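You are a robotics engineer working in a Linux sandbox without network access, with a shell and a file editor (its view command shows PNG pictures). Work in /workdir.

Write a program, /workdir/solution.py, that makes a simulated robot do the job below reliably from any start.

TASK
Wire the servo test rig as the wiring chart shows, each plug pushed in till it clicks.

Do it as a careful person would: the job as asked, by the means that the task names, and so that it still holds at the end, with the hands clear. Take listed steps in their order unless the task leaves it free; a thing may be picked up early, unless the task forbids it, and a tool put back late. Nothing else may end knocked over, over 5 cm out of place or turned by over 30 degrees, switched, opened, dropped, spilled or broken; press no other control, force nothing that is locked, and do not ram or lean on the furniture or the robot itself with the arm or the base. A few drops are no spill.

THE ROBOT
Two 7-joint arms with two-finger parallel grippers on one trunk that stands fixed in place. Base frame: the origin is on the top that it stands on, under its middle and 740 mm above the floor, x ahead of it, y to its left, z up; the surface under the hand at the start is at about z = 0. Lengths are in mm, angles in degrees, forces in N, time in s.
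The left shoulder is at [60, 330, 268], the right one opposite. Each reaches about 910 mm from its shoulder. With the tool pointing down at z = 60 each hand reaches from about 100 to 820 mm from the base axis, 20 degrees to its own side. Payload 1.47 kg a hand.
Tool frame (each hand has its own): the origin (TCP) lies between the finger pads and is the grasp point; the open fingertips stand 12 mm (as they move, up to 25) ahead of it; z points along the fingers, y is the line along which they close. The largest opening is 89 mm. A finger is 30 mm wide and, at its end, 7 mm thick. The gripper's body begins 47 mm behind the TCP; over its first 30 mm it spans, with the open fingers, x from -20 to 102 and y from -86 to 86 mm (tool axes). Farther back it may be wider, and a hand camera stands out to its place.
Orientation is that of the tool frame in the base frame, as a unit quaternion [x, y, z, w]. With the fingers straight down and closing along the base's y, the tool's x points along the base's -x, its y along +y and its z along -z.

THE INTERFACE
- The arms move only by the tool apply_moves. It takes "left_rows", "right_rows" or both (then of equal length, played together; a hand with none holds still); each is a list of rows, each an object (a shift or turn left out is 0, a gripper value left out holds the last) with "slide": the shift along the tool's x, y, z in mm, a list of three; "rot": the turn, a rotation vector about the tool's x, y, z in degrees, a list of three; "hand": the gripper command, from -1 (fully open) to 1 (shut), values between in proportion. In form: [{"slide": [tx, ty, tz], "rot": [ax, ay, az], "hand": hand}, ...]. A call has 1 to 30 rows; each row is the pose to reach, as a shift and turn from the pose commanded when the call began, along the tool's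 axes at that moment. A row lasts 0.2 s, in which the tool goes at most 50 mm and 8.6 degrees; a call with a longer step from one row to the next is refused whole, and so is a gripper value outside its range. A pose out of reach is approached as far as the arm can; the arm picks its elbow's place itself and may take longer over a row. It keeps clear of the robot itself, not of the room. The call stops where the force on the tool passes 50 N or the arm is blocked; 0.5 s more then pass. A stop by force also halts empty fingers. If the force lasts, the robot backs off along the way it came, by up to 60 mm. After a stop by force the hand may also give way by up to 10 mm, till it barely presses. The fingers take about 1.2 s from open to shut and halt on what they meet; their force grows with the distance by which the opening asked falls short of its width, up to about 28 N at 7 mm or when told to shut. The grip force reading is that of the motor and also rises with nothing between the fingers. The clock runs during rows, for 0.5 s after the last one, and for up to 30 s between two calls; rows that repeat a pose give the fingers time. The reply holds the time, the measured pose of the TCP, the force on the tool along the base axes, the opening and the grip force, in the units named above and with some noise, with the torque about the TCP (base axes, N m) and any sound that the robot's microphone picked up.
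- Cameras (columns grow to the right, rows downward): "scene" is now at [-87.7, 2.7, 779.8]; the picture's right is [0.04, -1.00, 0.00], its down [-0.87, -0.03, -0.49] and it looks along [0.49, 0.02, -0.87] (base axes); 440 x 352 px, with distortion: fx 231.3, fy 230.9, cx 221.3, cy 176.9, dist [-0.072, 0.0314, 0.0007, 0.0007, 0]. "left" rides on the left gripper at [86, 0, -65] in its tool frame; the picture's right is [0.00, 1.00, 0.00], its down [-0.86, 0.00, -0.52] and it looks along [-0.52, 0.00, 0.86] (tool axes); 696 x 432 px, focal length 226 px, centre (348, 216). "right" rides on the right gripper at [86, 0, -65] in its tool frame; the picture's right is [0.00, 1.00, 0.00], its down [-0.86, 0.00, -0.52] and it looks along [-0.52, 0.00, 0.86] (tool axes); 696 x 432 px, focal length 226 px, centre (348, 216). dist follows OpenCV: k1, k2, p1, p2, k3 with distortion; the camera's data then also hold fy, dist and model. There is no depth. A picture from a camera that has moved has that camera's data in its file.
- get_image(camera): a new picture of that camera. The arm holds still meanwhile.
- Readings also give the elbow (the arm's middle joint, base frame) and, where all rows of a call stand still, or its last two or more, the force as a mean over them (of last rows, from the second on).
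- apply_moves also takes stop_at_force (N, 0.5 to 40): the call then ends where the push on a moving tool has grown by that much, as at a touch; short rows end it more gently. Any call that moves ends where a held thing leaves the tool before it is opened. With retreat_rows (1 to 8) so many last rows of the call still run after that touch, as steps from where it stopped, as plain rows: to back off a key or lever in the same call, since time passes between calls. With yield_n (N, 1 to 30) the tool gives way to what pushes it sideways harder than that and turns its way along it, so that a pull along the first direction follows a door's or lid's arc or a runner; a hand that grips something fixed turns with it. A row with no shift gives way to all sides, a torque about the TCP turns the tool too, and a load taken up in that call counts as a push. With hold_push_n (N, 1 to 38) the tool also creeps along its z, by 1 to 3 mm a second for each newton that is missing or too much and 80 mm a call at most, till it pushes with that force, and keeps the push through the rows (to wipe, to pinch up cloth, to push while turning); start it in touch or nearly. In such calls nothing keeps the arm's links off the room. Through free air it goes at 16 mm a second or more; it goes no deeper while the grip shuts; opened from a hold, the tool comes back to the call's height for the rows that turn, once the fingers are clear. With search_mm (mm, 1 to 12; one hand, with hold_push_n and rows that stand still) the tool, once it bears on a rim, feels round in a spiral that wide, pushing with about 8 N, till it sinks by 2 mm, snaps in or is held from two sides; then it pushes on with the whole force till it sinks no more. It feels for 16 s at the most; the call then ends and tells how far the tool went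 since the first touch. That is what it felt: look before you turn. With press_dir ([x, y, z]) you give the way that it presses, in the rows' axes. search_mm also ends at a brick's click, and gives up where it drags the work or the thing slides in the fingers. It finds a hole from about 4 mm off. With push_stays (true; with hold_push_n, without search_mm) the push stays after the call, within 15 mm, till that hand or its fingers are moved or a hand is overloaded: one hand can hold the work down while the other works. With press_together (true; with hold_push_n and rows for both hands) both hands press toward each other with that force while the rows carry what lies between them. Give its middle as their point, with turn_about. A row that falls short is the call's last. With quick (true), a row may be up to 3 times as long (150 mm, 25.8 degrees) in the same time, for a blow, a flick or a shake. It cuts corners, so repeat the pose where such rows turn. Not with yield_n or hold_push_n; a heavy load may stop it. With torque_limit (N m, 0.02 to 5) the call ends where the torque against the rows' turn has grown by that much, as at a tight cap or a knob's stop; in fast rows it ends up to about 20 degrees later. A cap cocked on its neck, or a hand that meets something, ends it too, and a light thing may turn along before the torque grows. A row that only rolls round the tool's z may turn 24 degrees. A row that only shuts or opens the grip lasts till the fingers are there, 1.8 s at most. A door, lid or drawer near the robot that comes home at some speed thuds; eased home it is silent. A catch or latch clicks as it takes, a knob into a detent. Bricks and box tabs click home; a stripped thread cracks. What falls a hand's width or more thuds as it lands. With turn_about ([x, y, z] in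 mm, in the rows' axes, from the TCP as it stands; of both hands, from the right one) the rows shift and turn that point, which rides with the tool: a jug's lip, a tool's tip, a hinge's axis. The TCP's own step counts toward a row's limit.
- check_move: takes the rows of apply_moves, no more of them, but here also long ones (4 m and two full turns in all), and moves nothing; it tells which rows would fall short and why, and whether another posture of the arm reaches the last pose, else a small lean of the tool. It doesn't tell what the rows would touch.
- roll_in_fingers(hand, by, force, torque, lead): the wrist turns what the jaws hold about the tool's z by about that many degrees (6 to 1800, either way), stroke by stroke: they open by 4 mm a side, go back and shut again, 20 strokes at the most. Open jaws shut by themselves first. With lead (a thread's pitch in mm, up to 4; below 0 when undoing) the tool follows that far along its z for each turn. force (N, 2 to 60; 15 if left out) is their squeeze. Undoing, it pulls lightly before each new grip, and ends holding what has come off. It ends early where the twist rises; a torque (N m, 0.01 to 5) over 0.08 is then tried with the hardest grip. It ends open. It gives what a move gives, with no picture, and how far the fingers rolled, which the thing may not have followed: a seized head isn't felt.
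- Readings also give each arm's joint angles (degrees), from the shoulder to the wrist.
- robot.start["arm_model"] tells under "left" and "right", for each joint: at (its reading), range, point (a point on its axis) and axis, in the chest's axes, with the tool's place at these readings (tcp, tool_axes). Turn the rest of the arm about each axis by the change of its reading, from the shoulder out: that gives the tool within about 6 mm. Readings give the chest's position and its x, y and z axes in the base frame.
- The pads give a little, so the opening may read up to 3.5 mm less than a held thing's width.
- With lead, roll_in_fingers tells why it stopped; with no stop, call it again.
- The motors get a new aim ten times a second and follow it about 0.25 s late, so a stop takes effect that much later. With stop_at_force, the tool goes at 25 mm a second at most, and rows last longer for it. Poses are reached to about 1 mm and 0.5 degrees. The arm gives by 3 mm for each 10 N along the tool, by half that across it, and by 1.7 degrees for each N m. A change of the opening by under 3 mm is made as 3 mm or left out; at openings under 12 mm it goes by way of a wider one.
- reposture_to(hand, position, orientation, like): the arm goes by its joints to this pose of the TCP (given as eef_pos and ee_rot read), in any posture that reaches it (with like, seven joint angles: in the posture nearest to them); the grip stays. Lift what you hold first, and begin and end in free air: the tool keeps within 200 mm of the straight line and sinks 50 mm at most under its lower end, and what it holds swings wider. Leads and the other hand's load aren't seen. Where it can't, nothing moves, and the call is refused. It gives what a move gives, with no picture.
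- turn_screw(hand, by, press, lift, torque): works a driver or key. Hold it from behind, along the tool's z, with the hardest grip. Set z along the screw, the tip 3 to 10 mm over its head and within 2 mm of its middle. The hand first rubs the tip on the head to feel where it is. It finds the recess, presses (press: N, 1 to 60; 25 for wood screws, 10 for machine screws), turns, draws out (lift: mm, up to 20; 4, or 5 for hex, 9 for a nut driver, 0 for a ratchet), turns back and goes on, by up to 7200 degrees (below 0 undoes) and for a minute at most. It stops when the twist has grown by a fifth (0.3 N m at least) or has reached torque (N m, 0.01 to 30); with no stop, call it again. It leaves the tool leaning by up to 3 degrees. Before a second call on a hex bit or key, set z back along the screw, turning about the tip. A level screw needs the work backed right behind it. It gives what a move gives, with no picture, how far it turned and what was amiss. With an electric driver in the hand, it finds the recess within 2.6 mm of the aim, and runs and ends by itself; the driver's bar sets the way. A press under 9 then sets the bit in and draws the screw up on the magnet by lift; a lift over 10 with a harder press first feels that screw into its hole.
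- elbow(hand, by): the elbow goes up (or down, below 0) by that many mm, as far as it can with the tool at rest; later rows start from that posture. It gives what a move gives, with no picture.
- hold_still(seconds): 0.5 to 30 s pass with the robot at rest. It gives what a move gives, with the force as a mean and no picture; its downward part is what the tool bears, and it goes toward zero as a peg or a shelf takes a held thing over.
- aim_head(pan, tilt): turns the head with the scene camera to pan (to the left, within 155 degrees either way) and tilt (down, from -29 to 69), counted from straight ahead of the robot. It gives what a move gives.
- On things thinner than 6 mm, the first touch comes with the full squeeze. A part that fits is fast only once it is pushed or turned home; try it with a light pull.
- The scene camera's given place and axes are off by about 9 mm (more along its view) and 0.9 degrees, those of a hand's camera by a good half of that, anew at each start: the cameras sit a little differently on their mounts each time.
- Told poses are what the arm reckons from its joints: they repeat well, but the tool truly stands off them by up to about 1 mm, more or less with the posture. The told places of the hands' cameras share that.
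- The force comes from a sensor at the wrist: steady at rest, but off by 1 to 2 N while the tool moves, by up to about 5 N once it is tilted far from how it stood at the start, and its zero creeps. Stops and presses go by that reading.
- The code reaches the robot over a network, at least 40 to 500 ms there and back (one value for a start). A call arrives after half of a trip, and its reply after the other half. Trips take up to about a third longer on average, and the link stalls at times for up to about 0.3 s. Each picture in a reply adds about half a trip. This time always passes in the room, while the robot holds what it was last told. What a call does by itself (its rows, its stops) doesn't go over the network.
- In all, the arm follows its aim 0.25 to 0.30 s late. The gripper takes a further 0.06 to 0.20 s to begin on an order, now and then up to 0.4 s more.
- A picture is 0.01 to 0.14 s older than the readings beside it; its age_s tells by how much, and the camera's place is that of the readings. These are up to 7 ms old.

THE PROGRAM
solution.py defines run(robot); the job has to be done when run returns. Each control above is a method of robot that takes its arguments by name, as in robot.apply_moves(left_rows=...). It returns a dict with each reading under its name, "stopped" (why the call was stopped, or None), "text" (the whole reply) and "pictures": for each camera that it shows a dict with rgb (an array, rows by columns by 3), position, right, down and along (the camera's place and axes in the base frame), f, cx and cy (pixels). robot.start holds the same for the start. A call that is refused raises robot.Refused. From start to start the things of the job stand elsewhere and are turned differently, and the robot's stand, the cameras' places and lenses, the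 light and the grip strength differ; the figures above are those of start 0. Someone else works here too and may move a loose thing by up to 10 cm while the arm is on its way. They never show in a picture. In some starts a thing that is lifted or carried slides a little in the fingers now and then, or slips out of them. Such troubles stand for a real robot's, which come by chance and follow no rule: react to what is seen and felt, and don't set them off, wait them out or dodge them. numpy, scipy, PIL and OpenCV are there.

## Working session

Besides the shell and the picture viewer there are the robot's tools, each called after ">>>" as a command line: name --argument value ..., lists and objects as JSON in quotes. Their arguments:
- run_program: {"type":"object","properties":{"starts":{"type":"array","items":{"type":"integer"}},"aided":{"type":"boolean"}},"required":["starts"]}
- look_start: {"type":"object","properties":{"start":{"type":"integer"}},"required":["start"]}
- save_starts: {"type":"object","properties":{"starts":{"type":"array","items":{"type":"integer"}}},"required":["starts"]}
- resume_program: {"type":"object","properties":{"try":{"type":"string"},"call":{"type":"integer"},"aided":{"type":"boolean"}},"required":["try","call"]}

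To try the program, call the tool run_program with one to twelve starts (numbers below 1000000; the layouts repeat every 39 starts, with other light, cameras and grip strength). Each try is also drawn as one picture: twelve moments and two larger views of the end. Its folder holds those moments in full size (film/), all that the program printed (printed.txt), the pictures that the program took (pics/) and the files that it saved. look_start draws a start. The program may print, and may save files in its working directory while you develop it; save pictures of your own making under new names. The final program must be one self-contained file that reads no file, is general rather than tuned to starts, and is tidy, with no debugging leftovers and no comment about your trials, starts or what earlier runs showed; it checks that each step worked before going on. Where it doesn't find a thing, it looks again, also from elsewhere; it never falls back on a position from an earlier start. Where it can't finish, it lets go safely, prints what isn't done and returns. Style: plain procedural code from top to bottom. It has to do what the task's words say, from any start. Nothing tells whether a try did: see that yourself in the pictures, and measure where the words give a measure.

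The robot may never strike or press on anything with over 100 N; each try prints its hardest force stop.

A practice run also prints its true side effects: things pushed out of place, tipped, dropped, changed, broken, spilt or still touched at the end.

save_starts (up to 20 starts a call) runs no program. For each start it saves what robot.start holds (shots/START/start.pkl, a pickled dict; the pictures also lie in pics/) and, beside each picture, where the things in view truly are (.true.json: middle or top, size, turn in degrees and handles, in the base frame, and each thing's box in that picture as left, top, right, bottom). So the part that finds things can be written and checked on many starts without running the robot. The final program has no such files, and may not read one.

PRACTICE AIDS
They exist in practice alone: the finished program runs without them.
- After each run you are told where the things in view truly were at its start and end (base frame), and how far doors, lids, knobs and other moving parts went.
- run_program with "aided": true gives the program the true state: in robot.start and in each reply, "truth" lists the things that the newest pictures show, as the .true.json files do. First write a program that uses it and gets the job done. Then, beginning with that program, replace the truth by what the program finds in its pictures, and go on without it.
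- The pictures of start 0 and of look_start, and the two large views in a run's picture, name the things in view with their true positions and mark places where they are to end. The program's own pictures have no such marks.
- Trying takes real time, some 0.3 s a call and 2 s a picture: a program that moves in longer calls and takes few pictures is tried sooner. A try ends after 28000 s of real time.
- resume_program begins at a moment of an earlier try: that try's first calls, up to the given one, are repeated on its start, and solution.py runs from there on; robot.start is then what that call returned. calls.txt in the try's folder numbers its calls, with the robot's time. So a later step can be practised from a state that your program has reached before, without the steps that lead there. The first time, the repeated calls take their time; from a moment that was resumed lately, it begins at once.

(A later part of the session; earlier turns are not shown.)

```bash
cd /workdir && ls && wc -l src/*.py && cat src/10_head.py src/20_move.py
```

```text
__pycache__
base.py
base2.py
dev.py
ev.py
ex1.py
ex2.py
ex3.py
ex4.py
ex5.py
ex6.py
ex7.py
ex8.py
ex9.py
exc.py
exr.py
lg.sh
mk.sh
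mot.py
off.py
pics
regress.py
runs
sheet.py
shots
solution.py
src
start0
tmp
tools.py
  157 src/10_head.py
  145 src/20_move.py
   82 src/30_rig.py
   22 src/35_cal.py
   61 src/40_map.py
  230 src/45_leads.py
  222 src/50_handle.py
  134 src/60_job.py
 1053 total
"""Wire the servo test rig as its chart shows.

The program finds the rig, calibrates both hand cameras on its sockets, maps the leads, lays aside
those that would end up under a plugged one, and then plugs the leads in the order of the chart.
Lengths are in mm and angles in degrees, in the robot's base frame.
"""
import cv2
import numpy as np
from scipy.interpolate import interp1d
from scipy.ndimage import map_coordinates, uniform_filter1d
from scipy.optimize import least_squares
from scipy.spatial.distance import cdist
from scipy.spatial.transform import Rotation

# The rig: each socket's place to the left of the rig's middle, and the colour of its lead.
SOCKETS = {
    "battery OUT": (278.0, "red"),
    "stop IN": (194.0, "red"),
    "stop OUT": (146.0, "red"),
    "controller POWER": (73.0, "red"),
    "controller CAMERA": (23.0, "black"),
    "controller BUS": (-27.0, "yellow"),
    "camera USB": (-101.0, "black"),
    "shoulder IN": (-168.0, "yellow"),
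    "shoulder OUT": (-212.0, "yellow"),
    "elbow IN": (-285.0, "yellow"),
}
CHART = [
    ("battery OUT", "stop IN"),
    ("stop OUT", "controller POWER"),
    ("controller CAMERA", "camera USB"),
    ("controller BUS", "shoulder IN"),
    ("shoulder OUT", "elbow IN"),
]
SOCKET_HEIGHT = 36.0
HOLE = {"red": (3.05, None), "black": (6.4, 2.6), "yellow": (6.2, 4.4)}  # radius, or half width and height

# The leads.
PLUG_LENGTH, PLUG_WIDTH, PLUG_HEIGHT = 27.0, 16.5, 14.0
BOOT_END = 24.0  # from the middle of a plug's body back to where the bare cable begins
NOSE = {"red": 10.5, "black": 9.5, "yellow": 14.0}
CABLE_LENGTH = 325.0
WORST_TRACE = 45.0

HANDS = ("left", "right")
SIDE = {"left": 1, "right": -1}
OTHER = {"left": "right", "right": "left"}
SHOULDER = {"left": np.array([60.0, 330.0]), "right": np.array([60.0, -330.0])}
CAMERA_PLACE = np.array([86.0, 0.0, -65.0])
CAMERA_AXES = Rotation.from_euler("zy", [90, -31.1], degrees=True).as_matrix()

RIG_HALF_LENGTH = 315.0
WORK_AREA = (430.0, -715.0)  # the clear part of the table, to the left of the rig's middle
MAP_LEVEL = 3.0
TRAVEL_HEIGHT = 190.0
HOVER_HEIGHT = 110.0
CARRY_HEIGHT = 85.0
PINCH_HEIGHT = 25.5  # of the tool with the fingertips just over the table
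GRASP_HEIGHT = 30.0  # of the tool on a plug, with room for a cable under the fingertips
GRASP_BACK = 4.5  # from the middle of the plug's body
SURVEY = (-530, -300, -100, 90, 280)  # the views of the table, to the left of the rig's middle
HOMES = (240, 20, -230, -480, -600)  # where each line's lead can wait without being in the way of an earlier one
# Views of the sockets: distance from the rig's face, place along it, height, yaw and pitch of the tool.
CALIBRATION_VIEWS = [(95, 80, 170, 0, 0), (95, 220, 170, 0, 0), (50, 220, 110, 0, 30), (55, 200, 110, 25, 20),
                     (55, 220, 65, 0, 0), (55, 70, 65, 0, 0), (55, 110, 110, -25, 20), (50, 60, 110, 0, 30),
                     (95, 20, 120, 0, 0)]

robot = None
state = {}  # the latest readings
heard = []  # the sounds so far
parked = set()  # the hands that are out of the way
tool_angles = {hand: np.zeros(3) for hand in HANDS}  # hand: yaw (counted through full turns), pitch and roll
mounts = {hand: np.zeros(6) for hand in HANDS}  # hand: its camera's shift and turn off the nominal mount
seated = set()  # the sockets whose plug has clicked home
missed = []  # the places where a cable could not be pinched
rigs = {}  # hand: x, y and yaw of the middle of the rig's face, as that hand sees it


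class Unfinished(Exception):
    """The job cannot be taken any further."""


# ---------------------------------------------------------------- geometry


def toward(yaw):
    return np.array([np.cos(np.radians(yaw)), np.sin(np.radians(yaw))])


def yaw_of(vector):
    return np.degrees(np.arctan2(vector[1], vector[0]))


def wrap(angle):
    return (angle + 180) % 360 - 180


def orient(yaw, pitch=0.0, roll=0.0):
    """Tool axes with the fingers down and the camera looking toward yaw."""
    return Rotation.from_euler("ZYX", [yaw, -pitch, roll], degrees=True).as_matrix() @ np.diag([-1.0, 1.0, -1.0])


def by_rig(rig, back, left):
    """The point that lies so far back from the rig's face and so far left of its middle."""
    return rig[:2] - back * toward(rig[2]) + left * toward(rig[2] + 90)


def from_rig(rig, points):
    """How far back from the rig's face and how far left of its middle the points lie."""
    offset = np.asarray(points)[..., :2] - rig[:2]
    return -offset @ toward(rig[2]), offset @ toward(rig[2] + 90)


def socket_place(rig, name):
    return np.r_[by_rig(rig, 0, SOCKETS[name][0]), SOCKET_HEIGHT]


def project(picture, points):
    offset = np.asarray(points, float) - picture["position"]
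    depth = np.maximum(offset @ picture["along"], 1.0)
    x, y = offset @ picture["right"] / depth, offset @ picture["down"] / depth
    if picture.get("dist") is not None:
        k1, k2, p1, p2, k3 = picture["dist"]
        r2 = x * x + y * y
        scale = 1 + r2 * (k1 + r2 * (k2 + r2 * k3))
        x, y = x * scale + 2 * p1 * x * y + p2 * (r2 + 2 * x * x), y * scale + p1 * (r2 + 2 * y * y) + 2 * p2 * x * y
    return np.stack([x * picture["f"] + picture["cx"], y * picture.get("fy", picture["f"]) + picture["cy"]], -1)


def resample(picture, points, image=None):
    """What the picture shows at a grid of points; zero outside it."""
    pixels = project(picture, points).astype(np.float32)
    image = picture["rgb"].astype(np.float32) if image is None else image
    return cv2.remap(image, pixels[..., 0], pixels[..., 1], cv2.INTER_CUBIC)


def plane(origin, row_step, column_step, rows, columns):
    row, column = np.mgrid[:rows, :columns]
    return np.asarray(origin) + row[..., None] * np.asarray(row_step) + column[..., None] * np.asarray(column_step)


def mounted(picture, mount):
    """A hand camera's picture, with the camera placed by the tool's pose and the given mount."""
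    axes = picture["tool"] @ Rotation.from_rotvec(mount[3:], degrees=True).as_matrix() @ CAMERA_AXES
    position = picture["tcp"] + picture["tool"] @ (CAMERA_PLACE + mount[:3])
    return dict(picture, position=position, right=axes[:, 0], down=axes[:, 1], along=axes[:, 2])


def peak(scores):
    """Row and column of the highest score, between the pixels."""
    row, column = np.unravel_index(scores.argmax(), scores.shape)
    if not (0 < row < scores.shape[0] - 1 and 0 < column < scores.shape[1] - 1):
        return None
    cuts = scores[row - 1:row + 2, column], scores[row, column - 1:column + 2]
    return np.array([row, column]) + [0.5 * (a - c) / min(a - 2 * b + c, -1e-9) for a, b, c in cuts]


# ---------------------------------------------------------------- moving the arms


def listen(reply):
    heard.extend(line for line in reply["text"].split("\n") if line.startswith("heard"))
    return reply


def note(reply):
    state.update(listen(reply))
    for hand in HANDS:
        yaw, pitch, roll = Rotation.from_matrix(pose(hand)[1] @ orient(0)).as_euler("ZYX", degrees=True)
        tool_angles[hand] = np.array([tool_angles[hand][0] + wrap(yaw - tool_angles[hand][0]), -pitch, roll])
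    return reply


def pose(hand):
    return np.array(state[hand + "_eef_pos"], float), Rotation.from_quat(state[hand + "_ee_rot"]).as_matrix()


def twist(hand, place, yaw):
    """The tool's turn off pointing away from the shoulder. The last joint runs from 0 to 360 of it."""
    return SIDE[hand] * (yaw - yaw_of(place[:2] - SHOULDER[hand]))


def arm_room(hand, poses):
    """How easily the arm takes these (place, yaw) poses in one go, and the full turns to add to the yaws."""
    options = []
    for turns in (0, 360, -360):
        room = []
        for place, yaw in poses:
            distance, turned = np.linalg.norm(place[:2] - SHOULDER[hand]), twist(hand, place, yaw + turns)
            room += [turned + 40, 390 - turned, distance - 185, (680 - distance) / 3,
                     np.linalg.norm(place[:2] - SHOULDER[OTHER[hand]]) - 180,
                     np.linalg.norm(place[:2] - 105 * toward(yaw) - SHOULDER[OTHER[hand]]) - 160]
        options.append((min(room), turns))
    return max(options, key=lambda option: option[0])


def rows_through(hand, poses):
    position, axes = pose(hand)
    return [{"slide": (axes.T @ (p[:3] - position)).tolist(),
             "rot": Rotation.from_matrix(axes.T @ orient(*p[3:])).as_rotvec(degrees=True).tolist()} for p in poses]


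def steps_along(hand, way, step, turn):
    """Cut a way of (x, y, z, yaw, pitch, roll) points into short steps; angles left out are 0."""
    steps, last = [], np.r_[pose(hand)[0], tool_angles[hand]]
    for point in way:
        point = np.r_[point, np.zeros(6 - len(point))]
        count = np.ceil(max(1, np.linalg.norm((point - last)[:3]) / step, np.linalg.norm((point - last)[3:]) / turn))
        steps += [last + (point - last) * k / count for k in np.arange(1, count + 1)]
        last = point
    return steps


def follow(hand, steps, **options):
    """Play the steps as the rows of one call. True if the tool came to the last one."""
    reply = note(robot.apply_moves(**{hand + "_rows": rows_through(hand, steps)}, **options))
    miss = np.r_[pose(hand)[0], tool_angles[hand]] - steps[-1]
    return not reply["stopped"] and np.linalg.norm(miss[:3]) < 6 and np.linalg.norm(miss[3:]) < 4


def glide(hand, way, step=35.0, **options):
    """Move the tool along straight lines through the points. True if it came to the last one."""
    steps = steps_along(hand, way, step, 7.5)
    steps.append(steps[-1])
    return all(follow(hand, steps[first:first + 20], **options) for first in range(0, len(steps), 20))


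def sweep(hand, way):
    """Like glide, with round corners and a gentle start and stop, so that a hanging lead does not swing."""
    steps = np.array([np.r_[pose(hand)[0], tool_angles[hand]]] + steps_along(hand, way, 5.0, 0.9))
    steps = uniform_filter1d(np.pad(steps, ((5, 5), (0, 0)), "edge"), 11, axis=0, mode="nearest")
    ease = (1 - np.cos(np.linspace(0, np.pi, 31)[1:])) / 2
    marks = np.linspace(0, len(steps) - 1, len(steps) // 180 + 2)
    return all(follow(hand, interp1d(np.arange(len(steps)), steps, axis=0)(first + ease * (last - first)))
               for first, last in zip(marks, marks[1:]))


def rise(hand, height=HOVER_HEIGHT):
    glide(hand, [[*pose(hand)[0][:2], height, *tool_angles[hand]]])


def can_follow(hand, way):
    steps = steps_along(hand, way, 200.0, 30.0)
    return "fall short" not in robot.check_move(**{hand + "_rows": rows_through(hand, steps[:30])})["text"]


def reposture(hand, position, yaw):
    bearing = -SIDE[hand] * yaw_of(position[:2] - SHOULDER[hand])
    like = [bearing, -10, 0, 130, 0, 60, twist(hand, position, yaw) - 180]
    try:
        note(robot.reposture_to(hand=hand, position=[float(v) for v in position], like=[float(v) for v in like],
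                                orientation=Rotation.from_matrix(orient(yaw)).as_quat().tolist()))
    except robot.Refused:
        return False
    tool_angles[hand][0] = yaw + wrap(tool_angles[hand][0] - yaw)
    return np.linalg.norm(pose(hand)[0] - position) < 6


def travel(hand, place, height, yaw):
    """Take the empty hand over a place, well above the table and with the elbow up."""
    if OTHER[hand] not in parked:
        park(OTHER[hand])
    parked.discard(hand)
    return hop(hand, place, height, yaw)


def hop(hand, place, height, yaw):
    """Swing the arm round its shoulder to over a place, then set the tool's turn and height."""
    if pose(hand)[0][2] < TRAVEL_HEIGHT - 20:
        rise(hand, TRAVEL_HEIGHT)
    start, goal = pose(hand)[0], np.r_[place[:2], max(height, TRAVEL_HEIGHT)]
    turned = twist(hand, goal, yaw)
    first, last = ([np.linalg.norm(point[:2] - SHOULDER[hand]), yaw_of(point[:2] - SHOULDER[hand]), point[2], np.clip(angle, 25, 335)]
                   for point, angle in ((start, state[hand + "_joint angles"][6] + 180), (goal, turned)))
    for distance, bearing, level, angle in np.linspace(first, last, 2 + int(np.linalg.norm(goal - start) / 300))[1:]:
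        arrived = reposture(hand, np.r_[SHOULDER[hand] + distance * toward(bearing), level], bearing + SIDE[hand] * angle)
    if not arrived or (last[3] == turned and height == goal[2]):
        return arrived
    return glide(hand, [[*goal, yaw], [*goal[:2], height, yaw]])


def park(hand):
    place = SHOULDER[hand] + 290 * toward(SIDE[hand] * 50)
    hop(hand, place, 300, SIDE[hand] * 110)
    parked.add(hand)


def fingers(hand, opening):
    """Open or shut the fingers, and tell the width that they come to."""
    if opening == 0 or abs(state[hand + "_gripper_width"] - opening) > 3:
        note(robot.apply_moves(**{hand + "_rows": [{"hand": 1 - opening / 44.5}]}))
    return state[hand + "_gripper_width"]


def look(hand):
    note(robot.hold_still(seconds=0.5))
    picture = listen(robot.get_image(camera=hand))["pictures"][hand]
    u, _, v = np.linalg.svd(np.stack([picture["right"], picture["down"], picture["along"]], 1))
    picture = dict(picture, tool=u @ v @ CAMERA_AXES.T, tcp=pose(hand)[0], opening=state[hand + "_gripper_width"])
    return mounted(picture, mounts[hand])
```

```bash
cd /workdir && cat src/30_rig.py src/35_cal.py src/40_map.py
```

```text
# ---------------------------------------------------------------- seeing the rig


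def find_rig(picture):
    """Rough place of the rig, from the blue battery and the green elbow module at its ends."""
    points = plane([200, -700, 38], [3, 0, 0], [0, 3, 0], 140, 470)
    image = resample(picture, points)
    image /= np.median(image[image.min(2) > 0], axis=0)
    red, green, blue = image.transpose(2, 0, 1)
    ends = []
    for mask in ((blue > 1.6 * red + 0.1) & (blue > 1.25 * green), (green > 1.4 * red + 0.04) & (green > 1.12 * blue)):
        mask = cv2.morphologyEx(mask.astype(np.uint8), cv2.MORPH_CLOSE, np.ones((5, 5)))
        count, labels, stats, _ = cv2.connectedComponentsWithStats(mask)
        if count < 2 or stats[1:, 4].max() < 200:
            return None
        hull = cv2.convexHull(points[labels == 1 + stats[1:, 4].argmax()][:, :2].astype(np.float32))
        moments = cv2.moments(hull)
        ends.append(np.array([moments["m10"], moments["m01"]]) / moments["m00"])
    battery, elbow = SOCKETS["battery OUT"][0], SOCKETS["elbow IN"][0]
    if abs(np.linalg.norm(ends[0] - ends[1]) - (battery - elbow)) > 50:
        return None
    yaw = yaw_of(ends[0] - ends[1]) - 90
    return np.r_[by_rig(np.r_[(ends[0] + ends[1]) / 2, yaw], 37, -(battery + elbow) / 2), yaw]


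def socket_pattern(colour):
    """The hole and the bright rim of a socket at 4 px a mm, as two orthogonal patterns."""
    up, across = np.mgrid[-144:145, -176:177] / 16
    width, height = HOLE[colour]
    distance = np.hypot(across, up) - width if height is None else np.maximum(abs(across) - width, abs(up) - height)
    parts = [cv2.GaussianBlur(part.astype(np.float32), (0, 0), 7)[::4, ::4]
             for part in (distance < 0, (distance >= 0) & (distance < 0.9))]
    basis, mixture = np.linalg.qr(np.stack([(part - part.mean()).ravel() for part in parts], 1))
    return basis.T.reshape(2, *parts[0].shape).astype(np.float32), np.linalg.inv(mixture)


def find_socket(picture, rig, name, radius):
    """The pixel at which the picture shows the socket, if it does so within radius of its expected place."""
    right, down = np.r_[toward(rig[2] - 90), 0], np.array([0, 0, -1.0])
    centre = socket_place(rig, name)
    corners = project(picture, [centre + a * 13 * right + b * 10 * down for a in (-1, 1) for b in (-1, 1)])
    if corners.min() < 2 or (corners > np.array(picture["rgb"].shape[1::-1]) - 3).any():
        return None
    origin = centre - (11 + radius) * right - (9 + radius) * down
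    grey = resample(picture, plane(origin, down / 4, right / 4, 8 * (9 + radius) + 1, 8 * (11 + radius) + 1)).mean(2)
    patterns, unmix = socket_pattern(SOCKETS[name][1])
    matches = np.array([cv2.matchTemplate(grey, pattern, cv2.TM_CCOEFF_NORMED) for pattern in patterns])
    hole, rim = np.tensordot(unmix, matches, 1)
    scores = (matches ** 2).sum(0) * (rim > hole)
    spot = peak(scores)
    if spot is None or scores.max() < 0.5:
        return None
    return project(picture, centre + (spot[0] / 4 - radius) * down + (spot[1] / 4 - radius) * right)


def fit_rig(pictures, rig):
    """Fit the camera's mount and the rig's place to the sockets in a hand's pictures."""
    guess = np.r_[np.zeros(6), rig]
    for radius in (16, 8, 3):
        found = []
        for picture in pictures:
            view = mounted(picture, guess[:6])
            near = [name for name in SOCKETS if abs(socket_place(guess[6:], name)[1] - view["position"][1]) < 150]
            pixels = {name: find_socket(view, guess[6:], name, radius) for name in near}
            pixels = {name: pixel for name, pixel in pixels.items() if pixel is not None}
            if pixels:
                found.append((picture, pixels))
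        if len(found) < 4:
            return None

        def misses(values):
            parts = [project(mounted(picture, values[:6]), [socket_place(values[6:], name) for name in pixels])
                     - list(pixels.values()) for picture, pixels in found]
            return np.r_[np.concatenate(parts).ravel(), values[:3] / 40, values[3:6] / 4]

        fit = least_squares(misses, guess, loss="soft_l1" if radius > 10 else "cauchy", f_scale=0.5)
        guess = fit.x
    if (abs(fit.fun[:-6]).reshape(-1, 2).max(1) < 1).sum() < 12:
        return None
    return guess[:6], guess[6:]


def calibrate(hand):
    """Find the rig with this hand's camera, and that camera's mount from several views of the sockets."""
    side = SIDE[hand]
    fingers(hand, 89)
    for place, height in (([300, side * 60], 300), ([260, 0], 360), ([340, side * 160], 380)):
        rough = find_rig(look(hand)) if travel(hand, np.array(place), height, 0) else None
        if rough is None:
            rough = find_rig(robot.get_image(camera="scene")["pictures"]["scene"])
        if rough is None:
            continue
        pictures = []
        for back, left, level, yaw, pitch in CALIBRATION_VIEWS:
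            glide(hand, [[*by_rig(rough, back, side * left), level, rough[2] + side * yaw, pitch]])
            pictures.append(look(hand))
        glide(hand, [[*by_rig(rough, 110, side * 60), TRAVEL_HEIGHT, rough[2]]])
        fit = fit_rig(pictures, rough)
        if fit is not None:
            mounts[hand], rigs[hand] = fit
            return
    raise Unfinished(f"the {hand} camera does not find the rig's sockets")


# ---------------------------------------------------------------- seeing the leads


def unhidden(picture):
    """Mask of the part of a hand's picture that its own gripper leaves free."""
    mask = np.zeros(picture["rgb"].shape[:2], np.uint8)
    mask[3:-3, 3:-3] = 1
    half = picture["opening"] / 2
    tip = 28 - half / 4
    for side in (-1, 1):
        finger = [(x, side * y, z) for x in (-19, 19)
                  for y, z in ((half - 4, tip), (half + 11, tip), (half - 4, tip - 40), (half + 20, tip - 20))]
        links = [(x, side * y, z) for x in (-22, 24)
                 for y, z in ((half - 4, tip - 26), (half + 28, tip - 26), (0, -40), (100, -40), (0, -60), (100, -60))]
        for corners in (finger, links):
            pixels = project(picture, picture["tcp"] + np.array(corners) @ picture["tool"].T)
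            cv2.fillConvexPoly(mask, cv2.convexHull(np.clip(pixels, -3000, 3000).astype(np.int32)), 0)
    return mask.astype(np.float32)


def map_table(pictures):
    """Join hand pictures into a top view at 1 px a mm that tells how much of each pixel has each lead colour."""
    feet = np.array([picture["tcp"][:2] for picture in pictures])
    corner = np.array([40.0, np.floor(feet[:, 1].min()) - 300])
    points = plane([*corner, MAP_LEVEL], [1, 0, 0], [0, 1, 0], 540, int(np.ptp(feet[:, 1])) + 600)
    rig = rigs["right"]
    back, left = from_rig(rig, points)
    area = (left < WORK_AREA[0]) & (left > WORK_AREA[1]) & ((back > 2) | (left < -RIG_HALF_LENGTH - 40))
    area &= (points[..., 0] > 85) & (points[..., 0] < rig[0] + 70)
    for hand in HANDS:
        area &= np.linalg.norm(points[..., :2] - SHOULDER[hand], axis=2) > 72
    image, eyes = np.ones(points.shape, np.float32), np.zeros(points.shape, np.float32)
    nearest = np.full(area.shape, np.inf)
    for picture in pictures:
        distance = np.linalg.norm(points - picture["position"], axis=2)
        seen = area & (resample(picture, points, unhidden(picture)) > 0.99) & (distance < 2 * picture["position"][2])
        if seen.sum() < 5000:
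            continue
        view = resample(picture, points)
        view /= np.median(view[seen], axis=0)
        grey = view.mean(2)
        bare = (seen & (np.ptp(view, axis=2) < 0.15 * grey) & (grey > 0.6)).astype(np.float32)
        light = (cv2.blur(grey * bare, (45, 45)) + 0.01) / (cv2.blur(bare, (45, 45)) + 0.01)
        better = seen & (distance < nearest)
        image[better], eyes[better], nearest[better] = (view / light[..., None])[better], picture["position"], distance[better]
    red, green, blue = image.transpose(2, 0, 1)
    brightest = np.maximum(image.max(2), 0.55)
    yellow = np.clip(((green - blue) / brightest - 0.04) / 0.52, 0, 1)
    shares = {"yellow": yellow, "red": np.clip(((red - green) / brightest - 0.04 - 0.2 * yellow) / 0.62, 0, 1)}
    coloured = cv2.GaussianBlur(yellow + shares["red"], (0, 0), 1)
    shares["black"] = np.clip((0.78 - image.max(2)) / 0.3, 0, 1) * np.clip(1.5 - 4 * coloured, 0, 1)
    return {"corner": corner, "cameras": [picture["position"] for picture in pictures], "eyes": eyes, "seen": np.isfinite(nearest), "image": image, **shares}


def read_map(table, layer, points):
    """The values of a map's layer at table points; zero outside the map."""
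    index = (np.asarray(points) - table["corner"]).astype(np.float32)
    flat = index.reshape(-1, 2)
    return map_coordinates(layer, flat.T, order=1, output=np.float32).reshape(index.shape[:-1])
```

```bash
cd /workdir && cat src/45_leads.py
```

```text
def on_map(eye, points):
    """Where points above the table appear in a map, seen from the eye."""
    points = np.asarray(points, float)
    return eye[:2] + (points[..., :2] - eye[:2]) * (eye[2] - MAP_LEVEL) / (eye[2] - points[..., 2:])


def plug_patterns(eye, centre, heading):
    """Weights for a plug as seen from the eye: plus inside its outline and minus round it; and along its cable."""
    axes = np.array([[*toward(heading), 0], [*toward(heading + 90), 0], [0, 0, 1]])
    body = [(a * PLUG_LENGTH / 2, b * PLUG_WIDTH / 2, z) for a in (-1, 1) for b in (-1, 1) for z in (1, PLUG_HEIGHT - 1)]
    boot = [(-back, b * radius, PLUG_HEIGHT / 2) for back, radius in ((PLUG_LENGTH / 2, 4), (BOOT_END, 2.4)) for b in (-1, 1)]
    cable = [(-back, b * 1.5, PLUG_HEIGHT / 2) for back in (BOOT_END + 4, BOOT_END + 18) for b in (-1, 1)]
    shapes = []
    for corners in (body, boot, cable):
        outline = on_map(eye, np.r_[centre, 0] + np.array(corners) @ axes) - centre
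        hull = cv2.convexHull(np.round(outline[:, ::-1] * 4 + 177.5).astype(np.int32))
        shape = cv2.fillConvexPoly(np.zeros((356, 356), np.uint8), hull, 255)
        shapes.append(cv2.resize(shape, (89, 89), interpolation=cv2.INTER_AREA).astype(np.float32) / 255)
    inside = np.maximum(shapes[0], shapes[1])
    around = cv2.dilate(inside, cv2.getStructuringElement(cv2.MORPH_ELLIPSE, (9, 9))) - inside
    return inside / inside.sum() - around / around.sum(), shapes[2] / shapes[2].sum()


def find_plugs(table, colour):
    """The plugs of a colour that lie on the table in full view: middle of the body, heading and quality of the fit."""
    share = np.pad(cv2.GaussianBlur(table[colour], (0, 0), 0.8), 55)
    solid, thick = np.clip((share - 0.4) / 0.4, 0, 1), cv2.dilate(np.clip(share / 0.6, 0, 1), np.ones((3, 3)))
    cores = cv2.GaussianBlur(cv2.erode(solid, np.ones((5, 5))), (0, 0), 4)
    plugs = []
    while cores.max() > 0.5 and len(plugs) < 8:
        row, column = np.unravel_index(cores.argmax(), cores.shape)
        cv2.circle(cores, (int(column), int(row)), 13, 0, -1)
        window = np.s_[row - 55:row + 56, column - 55:column + 56]
        eye, centre = table["eyes"][row - 55, column - 55], table["corner"] + [row - 55, column - 55]
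        heading = 0
        for trials, cable_weight in ((np.arange(0, 360, 8), 0.2), (np.arange(-8, 9), 0.03)):
            patterns = [plug_patterns(eye, centre, heading + turn) for turn in trials]
            fits = [cv2.matchTemplate(solid[window], body, cv2.TM_CCORR)
                    + cable_weight * cv2.matchTemplate(thick[window], cable, cv2.TM_CCORR) for body, cable in patterns]
            best = int(np.argmax([fit.max() for fit in fits]))
            heading += trials[best]
        spot = peak(fits[best])
        if spot is None or fits[best].max() < 0.55:
            continue
        place = centre + spot - 11
        corners = [[*(place + a * 13 * toward(heading) + b * 9 * toward(heading + 90)), 10] for a in (-1, 1) for b in (-1, 1)]
        if read_map(table, table["seen"], on_map(eye, corners)).min() > 0.5 and all(np.linalg.norm(place - plug["place"]) > 12 for plug in plugs):
            plugs.append({"colour": colour, "place": place, "heading": wrap(heading), "quality": fits[best].max(),
                          "cable end": on_map(eye, [*(place - BOOT_END * toward(heading)), PLUG_HEIGHT / 2])})
    return plugs


def cable_ways(table, colour, point, direction, length):
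    """Follow a cable in steps of 5 mm. Yields the length so far and the likely ways with their last directions and costs."""
    others = np.max([table[other] for other in HOLE if other != colour], axis=0)
    own = np.clip(cv2.GaussianBlur(table[colour], (0, 0), 1.5) / 0.7, 0, 1)
    likeness = np.maximum(own, 0.55 * np.maximum(others, ~table["seen"]))
    turns = np.array([-24, -16, -10, -5, 0, 5, 10, 16, 24])
    ways, angles, costs = point[None, None], np.array([float(direction)]), np.zeros(1)
    for covered in np.arange(5, length + 1, 5):
        parents = np.repeat(np.arange(len(angles)), len(turns))
        angles, costs = (angles[:, None] + turns).ravel(), (costs[:, None] + (turns / 32) ** 2).ravel()
        moves = 5 * toward(angles).T
        tips = ways[parents, -1] + moves
        costs += 2 - read_map(table, likeness, tips) - read_map(table, likeness, tips - moves / 2)
        order = np.argsort(costs)
        cells = np.column_stack([tips[order] // 2, angles[order] // 10])
        keep = order[np.sort(np.unique(cells, axis=0, return_index=True)[1])[:500]]
        ways, angles, costs = np.concatenate([ways[parents[keep]], tips[keep, None]], 1), angles[keep], costs[keep]
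        yield covered, ways, angles, costs


def follow_cable(table, colour, point, direction, length):
    """The likeliest way of this length."""
    *_, (_, ways, _, _) = cable_ways(table, colour, point, direction, length)
    return ways[0]


def trace_cable(table, start, goals):
    """Follow the cable that leaves a plug. For each of the goal plugs: the best way there and its cost."""
    best = [(np.inf, None)] * len(goals)
    for length, ways, angles, costs in cable_ways(table, start["colour"], start["cable end"], start["heading"] + 180, CABLE_LENGTH + 65):
        for k, goal in enumerate(goals):
            slack = 30 if "socket" in goal else 12
            totals = (costs + (np.linalg.norm(ways[:, -1] - goal["cable end"], axis=1) / 5) ** 2
                      + (wrap(angles - goal["heading"]) / 30) ** 2 + ((length - CABLE_LENGTH) / slack) ** 2)
            if totals.min() < best[k][0]:
                best[k] = (totals.min(), ways[totals.argmin()])
    return best


def bend(cable):
    """How far a cable turns to the left along its way."""
    return wrap(np.diff(yaw_of(np.diff(cable, axis=0).T))).sum()


def make_lead(colour, plugs, cable):
    """A lead, with points all along its cable and round its loose plugs for an outline."""
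    edges = [plug["place"] + along * toward(plug["heading"]) + across * toward(plug["heading"] + 90)
             for plug in plugs if "place" in plug for along in range(-15, 30, 5) for across in (-6, 6)]
    return {"colour": colour, "plugs": plugs, "cable": cable, "outline": np.vstack([cable, *edges])}


def find_leads(table, colour, fixed_ends=()):
    """Pair up the plugs of a colour by their cables.

    A loose lead runs from its left plug to its right one, a half plugged one from its loose plug on.
    """
    loose = find_plugs(table, colour)
    ends = loose + list(fixed_ends)
    links = {}
    for i, plug in enumerate(loose[:len(ends) - 1]):
        for j, (cost, way) in enumerate(trace_cable(table, plug, ends[i + 1:]), i + 1):
            if cost < WORST_TRACE:
                links[i, j] = (cost, way)
    choices = [[]] + [[a] for a in links] + [[a, b] for a in links for b in links if a < b and len(set(a + b)) == 4]
    leads = []
    for i, j in min(choices, key=lambda pairs: sum(links[pair][0] - WORST_TRACE for pair in pairs)):
        order = -1 if j < len(loose) and bend(links[i, j][1][14:-14]) < 0 else 1
        leads.append(make_lead(colour, [ends[i], ends[j]][::order], links[i, j][1][::order]))
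        leads[-1]["cost"] = links[i, j][0]  # DEV
    return leads


def socket_end(table, name):
    """The end of a lead that sits in this socket."""
    start = np.r_[by_rig(rigs["right"], 55, SOCKETS[name][0]), SOCKET_HEIGHT - 2]
    eye = min(table["cameras"], key=lambda camera: np.linalg.norm(camera - start))
    return {"colour": SOCKETS[name][1], "socket": name, "heading": rigs["right"][2], "cable end": on_map(eye, start)}


def plugged_cables(table, colour):
    """The ways of the cables of a colour that have both their ends plugged in."""
    return [trace_cable(table, socket_end(table, first), [socket_end(table, second)])[0][1]
            for first, second in CHART if SOCKETS[first][1] == colour and {first, second} <= seated]


def find_stray(table, colour, known):
    """A lead whose plugs cannot be made out: the middle of the largest cable that is not at the known points."""
    rest = (table[colour] > 0.35).astype(np.uint8)
    for row, column in (point - table["corner"] for points in known for point in points):
        cv2.circle(rest, (int(column), int(row)), 8, 0, -1)
    labels = cv2.connectedComponents(cv2.dilate(rest, np.ones((15, 15))))[1]
    part = (labels == np.bincount(labels.ravel(), rest.ravel()).argmax()).astype(np.uint8)
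    rest &= part
    if rest.sum() < 500:
        return None
    reached, ahead = cv2.erode(rest, np.ones((7, 7))), rest
    for _ in range(130):
        reached = cv2.dilate(reached, np.ones((3, 3))) & part
        if (rest > reached).any():
            ahead = rest > reached
    points, ahead = np.argwhere(rest) + table["corner"], np.argwhere(ahead) + table["corner"]
    near = points[np.linalg.norm(points - ahead[cdist(ahead, [ahead.mean(0)]).argmin()], axis=1) < 7]
    middle = near.mean(0)
    along = yaw_of(np.linalg.svd(near - middle)[2][0])
    back, forth = (follow_cable(table, colour, middle, direction, 90) for direction in (along + 180, along))
    return dict(make_lead(colour, [], np.vstack([back[:0:-1], forth])), outline=points[::10])


def left_of(lead):
    return from_rig(rigs["right"], lead["outline"].mean(0))[1]


def hand_for(left):
    return "left" if by_rig(rigs["right"], 0, left)[1] > 0 else "right"


def view(left, back=205):
    """A picture of the table at this place along the rig."""
    hand = hand_for(left)
    place = by_rig(rigs[hand], back, left)
    away = place - SHOULDER[hand]
    place[0] += max(0, np.sqrt(max(0, 215 ** 2 - away[1] ** 2)) - away[0])
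    travel(hand, place, TRAVEL_HEIGHT, SIDE[hand] * max(0, 10 - twist(hand, place, 0)))
    fingers(hand, 89)
    return look(hand)


def survey(shift):
    stations = SURVEY[::-1] if "right" in parked else SURVEY
    return map_table([view(station + shift) for station in stations])


def find_loose_leads(lines):
    """The leads for these lines of the chart, none of them plugged yet. Of two alike the left one comes first."""
    colours = [SOCKETS[CHART[line][0]][1] for line in lines]
    for shift in (0, 60, -50, 30):
        table = survey(shift)
        found = {colour: find_leads(table, colour) for colour in set(colours)}
        say('survey', {c: [round(l["cost"]) for l in found[c]] for c in found})
        for colour, leads in found.items():
            while shift and len(leads) < colours.count(colour):
                stray = find_stray(table, colour, [lead["outline"] for lead in leads] + plugged_cables(table, colour))
                if stray is None:
                    break
                leads.append(stray)
            leads.sort(key=left_of)
        if all(len(found[colour]) >= colours.count(colour) for colour in found):
            return {line: found[colour].pop() for line, colour in zip(lines, colours)}
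    raise Unfinished("the loose leads cannot all be made out")


def find_half_plugged(name, left):
    """The lead that hangs from this socket, its loose end expected near left. It has no plugs if that end is unclear."""
    colour = SOCKETS[name][1]
    for station in (left, SOCKETS[name][0], None):
        table = survey(60) if station is None else map_table([view(station)])
        end = socket_end(table, name)
        for lead in find_leads(table, colour, [end]):
            if lead["plugs"][1] is end:
                say('tail', round(lead["cost"]))
                return lead
    return make_lead(colour, [], follow_cable(table, colour, end["cable end"], end["heading"] + 180, CABLE_LENGTH - 10)[::-1])


def plug_gaps(names):
    """For neighbouring sockets: how far each one's plug stands out of its seat, or None where there is no plug."""
    left = np.mean([SOCKETS[name][0] for name in names])
    picture = view(left, back=10)
    table, rig, backs, gaps = map_table([picture]), rigs[hand_for(left)], np.arange(20, 50, 0.5), {}
    for name in names:
        points = [[[*by_rig(rig, back, SOCKETS[name][0] + across), SOCKET_HEIGHT] for across in (-6, 6)] for back in backs]
        body = read_map(table, table[SOCKETS[name][1]], on_map(picture["position"], np.reshape(points, (-1, 3))))
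        body = body.reshape(-1, 2).min(1) > 0.5
        gaps[name] = backs[body.argmin()] - PLUG_LENGTH if body[:8].all() and not body.all() else None
    say('gaps', gaps)
    return gaps
```

```bash
cd /workdir && cat src/50_handle.py
```

```text
# ---------------------------------------------------------------- handling the leads


def rig_clearance(place, yaw):
    """The gap between the rig and the gripper's body when the fingers are down on the table."""
    corners = [place + ahead * toward(yaw) + side * half * toward(yaw + 90)
               for ahead, half in ((20, 62), (20, 30), (-20, 62), (-105, 45)) for side in (-1, 1)]
    back, left = from_rig(rigs["right"], corners)
    return np.maximum(back, abs(left) - RIG_HALF_LENGTH).min()


def finger_clearance(place, yaw, obstacles):
    """The gap between the obstacles and the fingers when they come down round a cable."""
    offsets = obstacles - place
    return np.maximum(abs(offsets @ toward(yaw)) - 17, abs(offsets @ toward(yaw + 90)) - 16).min()


def lower(hand, place, yaw, height):
    """Bring the open fingers down to this height, unless they meet something on the way."""
    if glide(hand, [[*place, height + 50, yaw]]):
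        glide(hand, [[*place, height, yaw]], step=20, stop_at_force=6)
    return np.linalg.norm(pose(hand)[0][:2] - place) < 4 and pose(hand)[0][2] < height + 1.8


def rest_shape(apex, heading):
    """Points and directions along a relaxed lead, 5 mm apart, from the nose of its left plug to that of the right."""
    directions = heading + 270 + np.clip(np.arange(-42, 43) * 7.2, -90, 90)
    points = np.cumsum(5 * toward(directions).T, axis=0)
    return points - points[42] + apex, directions


def free_spot(home, obstacles):
    """Apex and heading for a lead near its home, clear of the obstacles and easy to reach."""
    rig, spots = rigs["right"], []
    for left in home + np.arange(-75, 76, 15):
        for back in range(150, 260, 20):
            for heading in (-25, -15, -5, 5):
                apex = by_rig(rig, back, left)
                points = rest_shape(apex, heading)[0]
                margins = [cdist(points, obstacles).min(), from_rig(rig, points)[1].min() - WORK_AREA[1] - 30,
                           WORK_AREA[0] - from_rig(rig, points)[1].max() - 15]
                margins += [rig_clearance(points[end], heading) + 15 for end in (0, -1)]
                margins += [np.linalg.norm(apex - SHOULDER[hand]) - 170 for hand in HANDS]
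                spots.append((min(40, *margins) - abs(left - home) / 10 - abs(heading + 10) / 10 - abs(back - 200) / 50, apex, heading))
    return max(spots, key=lambda spot: spot[0])[1:]


def pinch_at(hand, colour, place, yaw):
    """Take the cable that runs through the place along yaw between the fingertips, after a close look at it."""
    fingers(hand, 14)
    table = map_table([look(hand)])
    offsets = np.arange(-8, 8.1, 0.5)
    patch = place + offsets[:, None, None] * toward(yaw + 90) + np.arange(-6, 7, 2)[:, None] * toward(yaw)
    profile = np.convolve(read_map(table, table[colour], patch).mean(1), np.ones(5) / 5, "same")
    if profile.max() < 0.4:
        return False
    if lower(hand, place + offsets[profile.argmax()] * toward(yaw + 90), yaw, PINCH_HEIGHT) and 0.6 < fingers(hand, 0) < 4.8:
        return True
    let_go(hand, 14)
    return False


def pinch(lead, goals, obstacles):
    """Pinch a lead's cable at the best of several points, to take that point to its goal.

    goals gives for points of the cable their goal, the cable's direction there and a cost.
    Returns the hand, the point's index and the tool's yaw at the goal, or None.
    """
    cable, options = lead["cable"], []
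    for index, (goal, direction, cost) in goals.items():
        place, along = cable[index], yaw_of(cable[index + 2] - cable[index - 2])
        others = np.vstack([obstacles, cable[:max(0, index - 8)], cable[index + 9:], *make_lead("", lead["plugs"], cable[:0])["outline"]])
        cost += 25 * sum(np.linalg.norm(place - miss) < 15 for miss in missed) - 3 * np.clip(finger_clearance(place, along, others), -10, 6)
        for hand in HANDS:
            for yaw in (along, wrap(along + 180)):
                last = yaw + wrap(direction - along)
                room, turns = arm_room(hand, [(place, yaw), (goal, last)])
                score = min(room, 15) + 3 * min(room, 0) + 4 * min(rig_clearance(place, yaw) - 5, 0) - cost
                options.append((score, hand, index, place, yaw + turns, last + turns))
    for score, hand, index, place, yaw, last in sorted(options, key=lambda option: -option[0])[:8]:
        say('pinch', lead["colour"], round(score), hand, index - len(cable) // 2, np.round(place), round(yaw), np.round(goals[index][0]), round(last))
        if rig_clearance(place, yaw) > 0 and travel(hand, place, HOVER_HEIGHT, yaw) and can_follow(hand, [[*place, PINCH_HEIGHT, yaw]]):
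            if pinch_at(hand, lead["colour"], place, yaw):
                return hand, index, last
            break
    missed.append(place)
    return None


def let_go(hand, opening):
    fingers(hand, opening)
    rise(hand, max(HOVER_HEIGHT, pose(hand)[0][2] + 70))


def move_lead(lead, home, obstacles):
    """Lift a loose lead by its cable, as near the middle as can be, and lay it out again near its home."""
    apex, heading = free_spot(home, obstacles)
    cable = lead["cable"]
    middle = len(cable) // 2
    goals = {middle + off: (apex - 1.5 * off * toward(heading + 90), heading + 2.5 * off - 90, 0.8 * abs(off)) for off in range(-16, 17, 2)}
    held = pinch(lead, goals, obstacles)
    if held is None:
        return
    hand, index, last = held
    place, yaw = pose(hand)[0][:2], tool_angles[hand][0]
    goal, outward = goals[index][0], toward(goals[index][1] + 90)
    onward = toward(yaw_of((cable[0] + cable[-1]) / 2 - place))
    hang = 190 + 5 * abs(index - middle)
    up = [[*(place + ahead * onward), height, yaw] for ahead, height in ((0, 60), (20, 120), (60, 190), (70, hang + 90))]
    down = [[*(goal + ahead * outward), height, last]
            for ahead, height in ((hang + 25, hang + 90), (hang + 15, hang + 42), (hang - 75, hang), (0, PINCH_HEIGHT + 3.5))]
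    lane = rigs[hand][0] - 140
    across = [[lane, *up[-1][1:]], [lane, *down[0][1:]], down[0]]
    if not all(sweep(hand, way) and state[hand + "_gripper_width"] > 0.6 for way in (up, across, down[1:])):
        put_down(hand, np.array([lane, pose(hand)[0][1]]))
    let_go(hand, 20)


def draw_end(lead, fixed, name):
    """Draw the loose end of a lead that sits in the socket fixed to a clear place in front of the socket name."""
    rig, cable = rigs["right"], lead["cable"]
    side = np.sign(SOCKETS[name][0] - SOCKETS[fixed][0])
    points, directions = rest_shape(by_rig(rig, 240, SOCKETS[name][0] - 30 * side), rig[2])
    points, directions = (points[9:], directions[9:]) if side > 0 else (points[:-9][::-1], directions[:-9][::-1] + 180)
    anchor, goals = by_rig(rig, 40, SOCKETS[fixed][0]), {}
    for index in range(5, len(cable) - 22, 2):
        reach = points[index] - anchor
        reach *= min(1, 0.75 * (CABLE_LENGTH - 5 * index) / np.linalg.norm(reach))
        goals[index] = (anchor + reach, directions[index], index)
    held = pinch(lead, goals, anchor[None])
    if held is not None:
        hand, index, last = held
        rise(hand, 70)
        sweep(hand, [[*goals[index][0], 70, last], [*goals[index][0], PINCH_HEIGHT + 6, last]])
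        let_go(hand, 20)


def grasp(hand, plug, yaw):
    """Take a plug from above by its sides, after a close look at it. Returns the grip's width, or 0."""
    if not travel(hand, plug["place"] - GRASP_BACK * toward(yaw), HOVER_HEIGHT, yaw):
        return 0
    fingers(hand, 28)
    close = [other for other in find_plugs(map_table([look(hand)]), plug["colour"])
             if np.linalg.norm(other["place"] - plug["place"]) < 12 and abs(wrap(other["heading"] - yaw)) < 25]
    if not close:
        return 0
    yaw += wrap(close[0]["heading"] - yaw)
    if lower(hand, close[0]["place"] - GRASP_BACK * toward(yaw), yaw, GRASP_HEIGHT) and 12 < fingers(hand, 0) < 18.6:
        return state[hand + "_gripper_width"]
    let_go(hand, 28)
    return 0


def holds_plug(hand):
    return state[hand + "_gripper_width"] > 12


def before_socket(hand, name, gap, yaw, pitch, above=0):
    """The tool's pose that has the tip of the held plug so far in front of a socket."""
    left, colour = SOCKETS[name]
    tip = np.array([-(GRASP_BACK + PLUG_LENGTH / 2 + NOSE[colour]), 0, GRASP_HEIGHT - PLUG_HEIGHT / 2])
    return [*(np.r_[by_rig(rigs[hand], gap, left), SOCKET_HEIGHT + above] - orient(yaw, pitch) @ tip), yaw, pitch]


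def carry(hand, name, yaw):
    """Lift the held plug and take it over the other leads to the front of a socket.

    Where the last joint would be near its end, turning too far and back leans the elbow and frees that joint.
    """
    place, held_yaw = pose(hand)[0][:2], tool_angles[hand][0]
    front = np.array(before_socket(hand, name, 28, yaw, 0)[:2])
    inward = place + min(20, np.linalg.norm(front - place)) * toward(yaw_of(front - place))
    turned = twist(hand, front, yaw)
    extra = SIDE[hand] * np.clip(turned - np.clip(turned, 25, 335), -20, 20)
    way = [[*place, 45, held_yaw], [*inward, CARRY_HEIGHT, held_yaw], [min(inward[0], front[0]), inward[1], CARRY_HEIGHT, held_yaw],
           [*front, CARRY_HEIGHT, yaw + extra], [*front, CARRY_HEIGHT, yaw]]
    return glide(hand, way, step=25) and holds_plug(hand)


def press(hand, yaw):
    """Push the held plug toward the rig, feeling for the hole. True if it clicks."""
    sounds = len(heard)
    note(robot.apply_moves(**{hand + "_rows": [{}] * 5}, hold_push_n=22, search_mm=4,
                           press_dir=(pose(hand)[1].T @ [*toward(yaw), 0]).tolist()))
    return any("snap" in sound for sound in heard[sounds:])


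def push_in(hand, name, yaw):
    """Push the held plug in till it clicks. The push tips the hand forward, so it begins leaning back."""
    for pitch in (5, 1, 10):
        way = [before_socket(hand, name, gap, yaw, pitch, above) for gap, above in ((20, 6), (10, 0), (4, 0))]
        if not (glide(hand, way[:1], step=15) and holds_plug(hand)):  # DEV
            return False  # DEV
        look(hand)  # DEV
        if not (glide(hand, way, step=15) and holds_plug(hand)):
            return False
        if press(hand, yaw):
            return True
        glide(hand, [[*(pose(hand)[0] - [*(22 * toward(yaw)), 0]), *tool_angles[hand]]], step=8)
    return False


def put_down(hand, place):
    """Set what the fingers still hold down on the table."""
    yaw = tool_angles[hand][0]
    if state[hand + "_gripper_width"] > 0.6:
        rise(hand, max(CARRY_HEIGHT, pose(hand)[0][2]))
        glide(hand, [[*place, pose(hand)[0][2], yaw]])
        glide(hand, [[*place, GRASP_HEIGHT + 3, yaw]], step=20, stop_at_force=4)


def roll_over(hand, place):
    """Tip a plug that was taken lying on its side onto a broad face."""
    yaw = tool_angles[hand][0]
    rise(hand, CARRY_HEIGHT)
    tipped = np.r_[place, 27] - orient(yaw, 0, 60) @ [0, 0, GRASP_HEIGHT - PLUG_WIDTH / 2]
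    if glide(hand, [[*place, CARRY_HEIGHT, yaw], [*tipped[:2], CARRY_HEIGHT, yaw, 0, 60]]):
        glide(hand, [[*tipped, yaw, 0, 60]], step=20, stop_at_force=4)
    let_go(hand, 30)
    glide(hand, [[*pose(hand)[0], yaw]])
```

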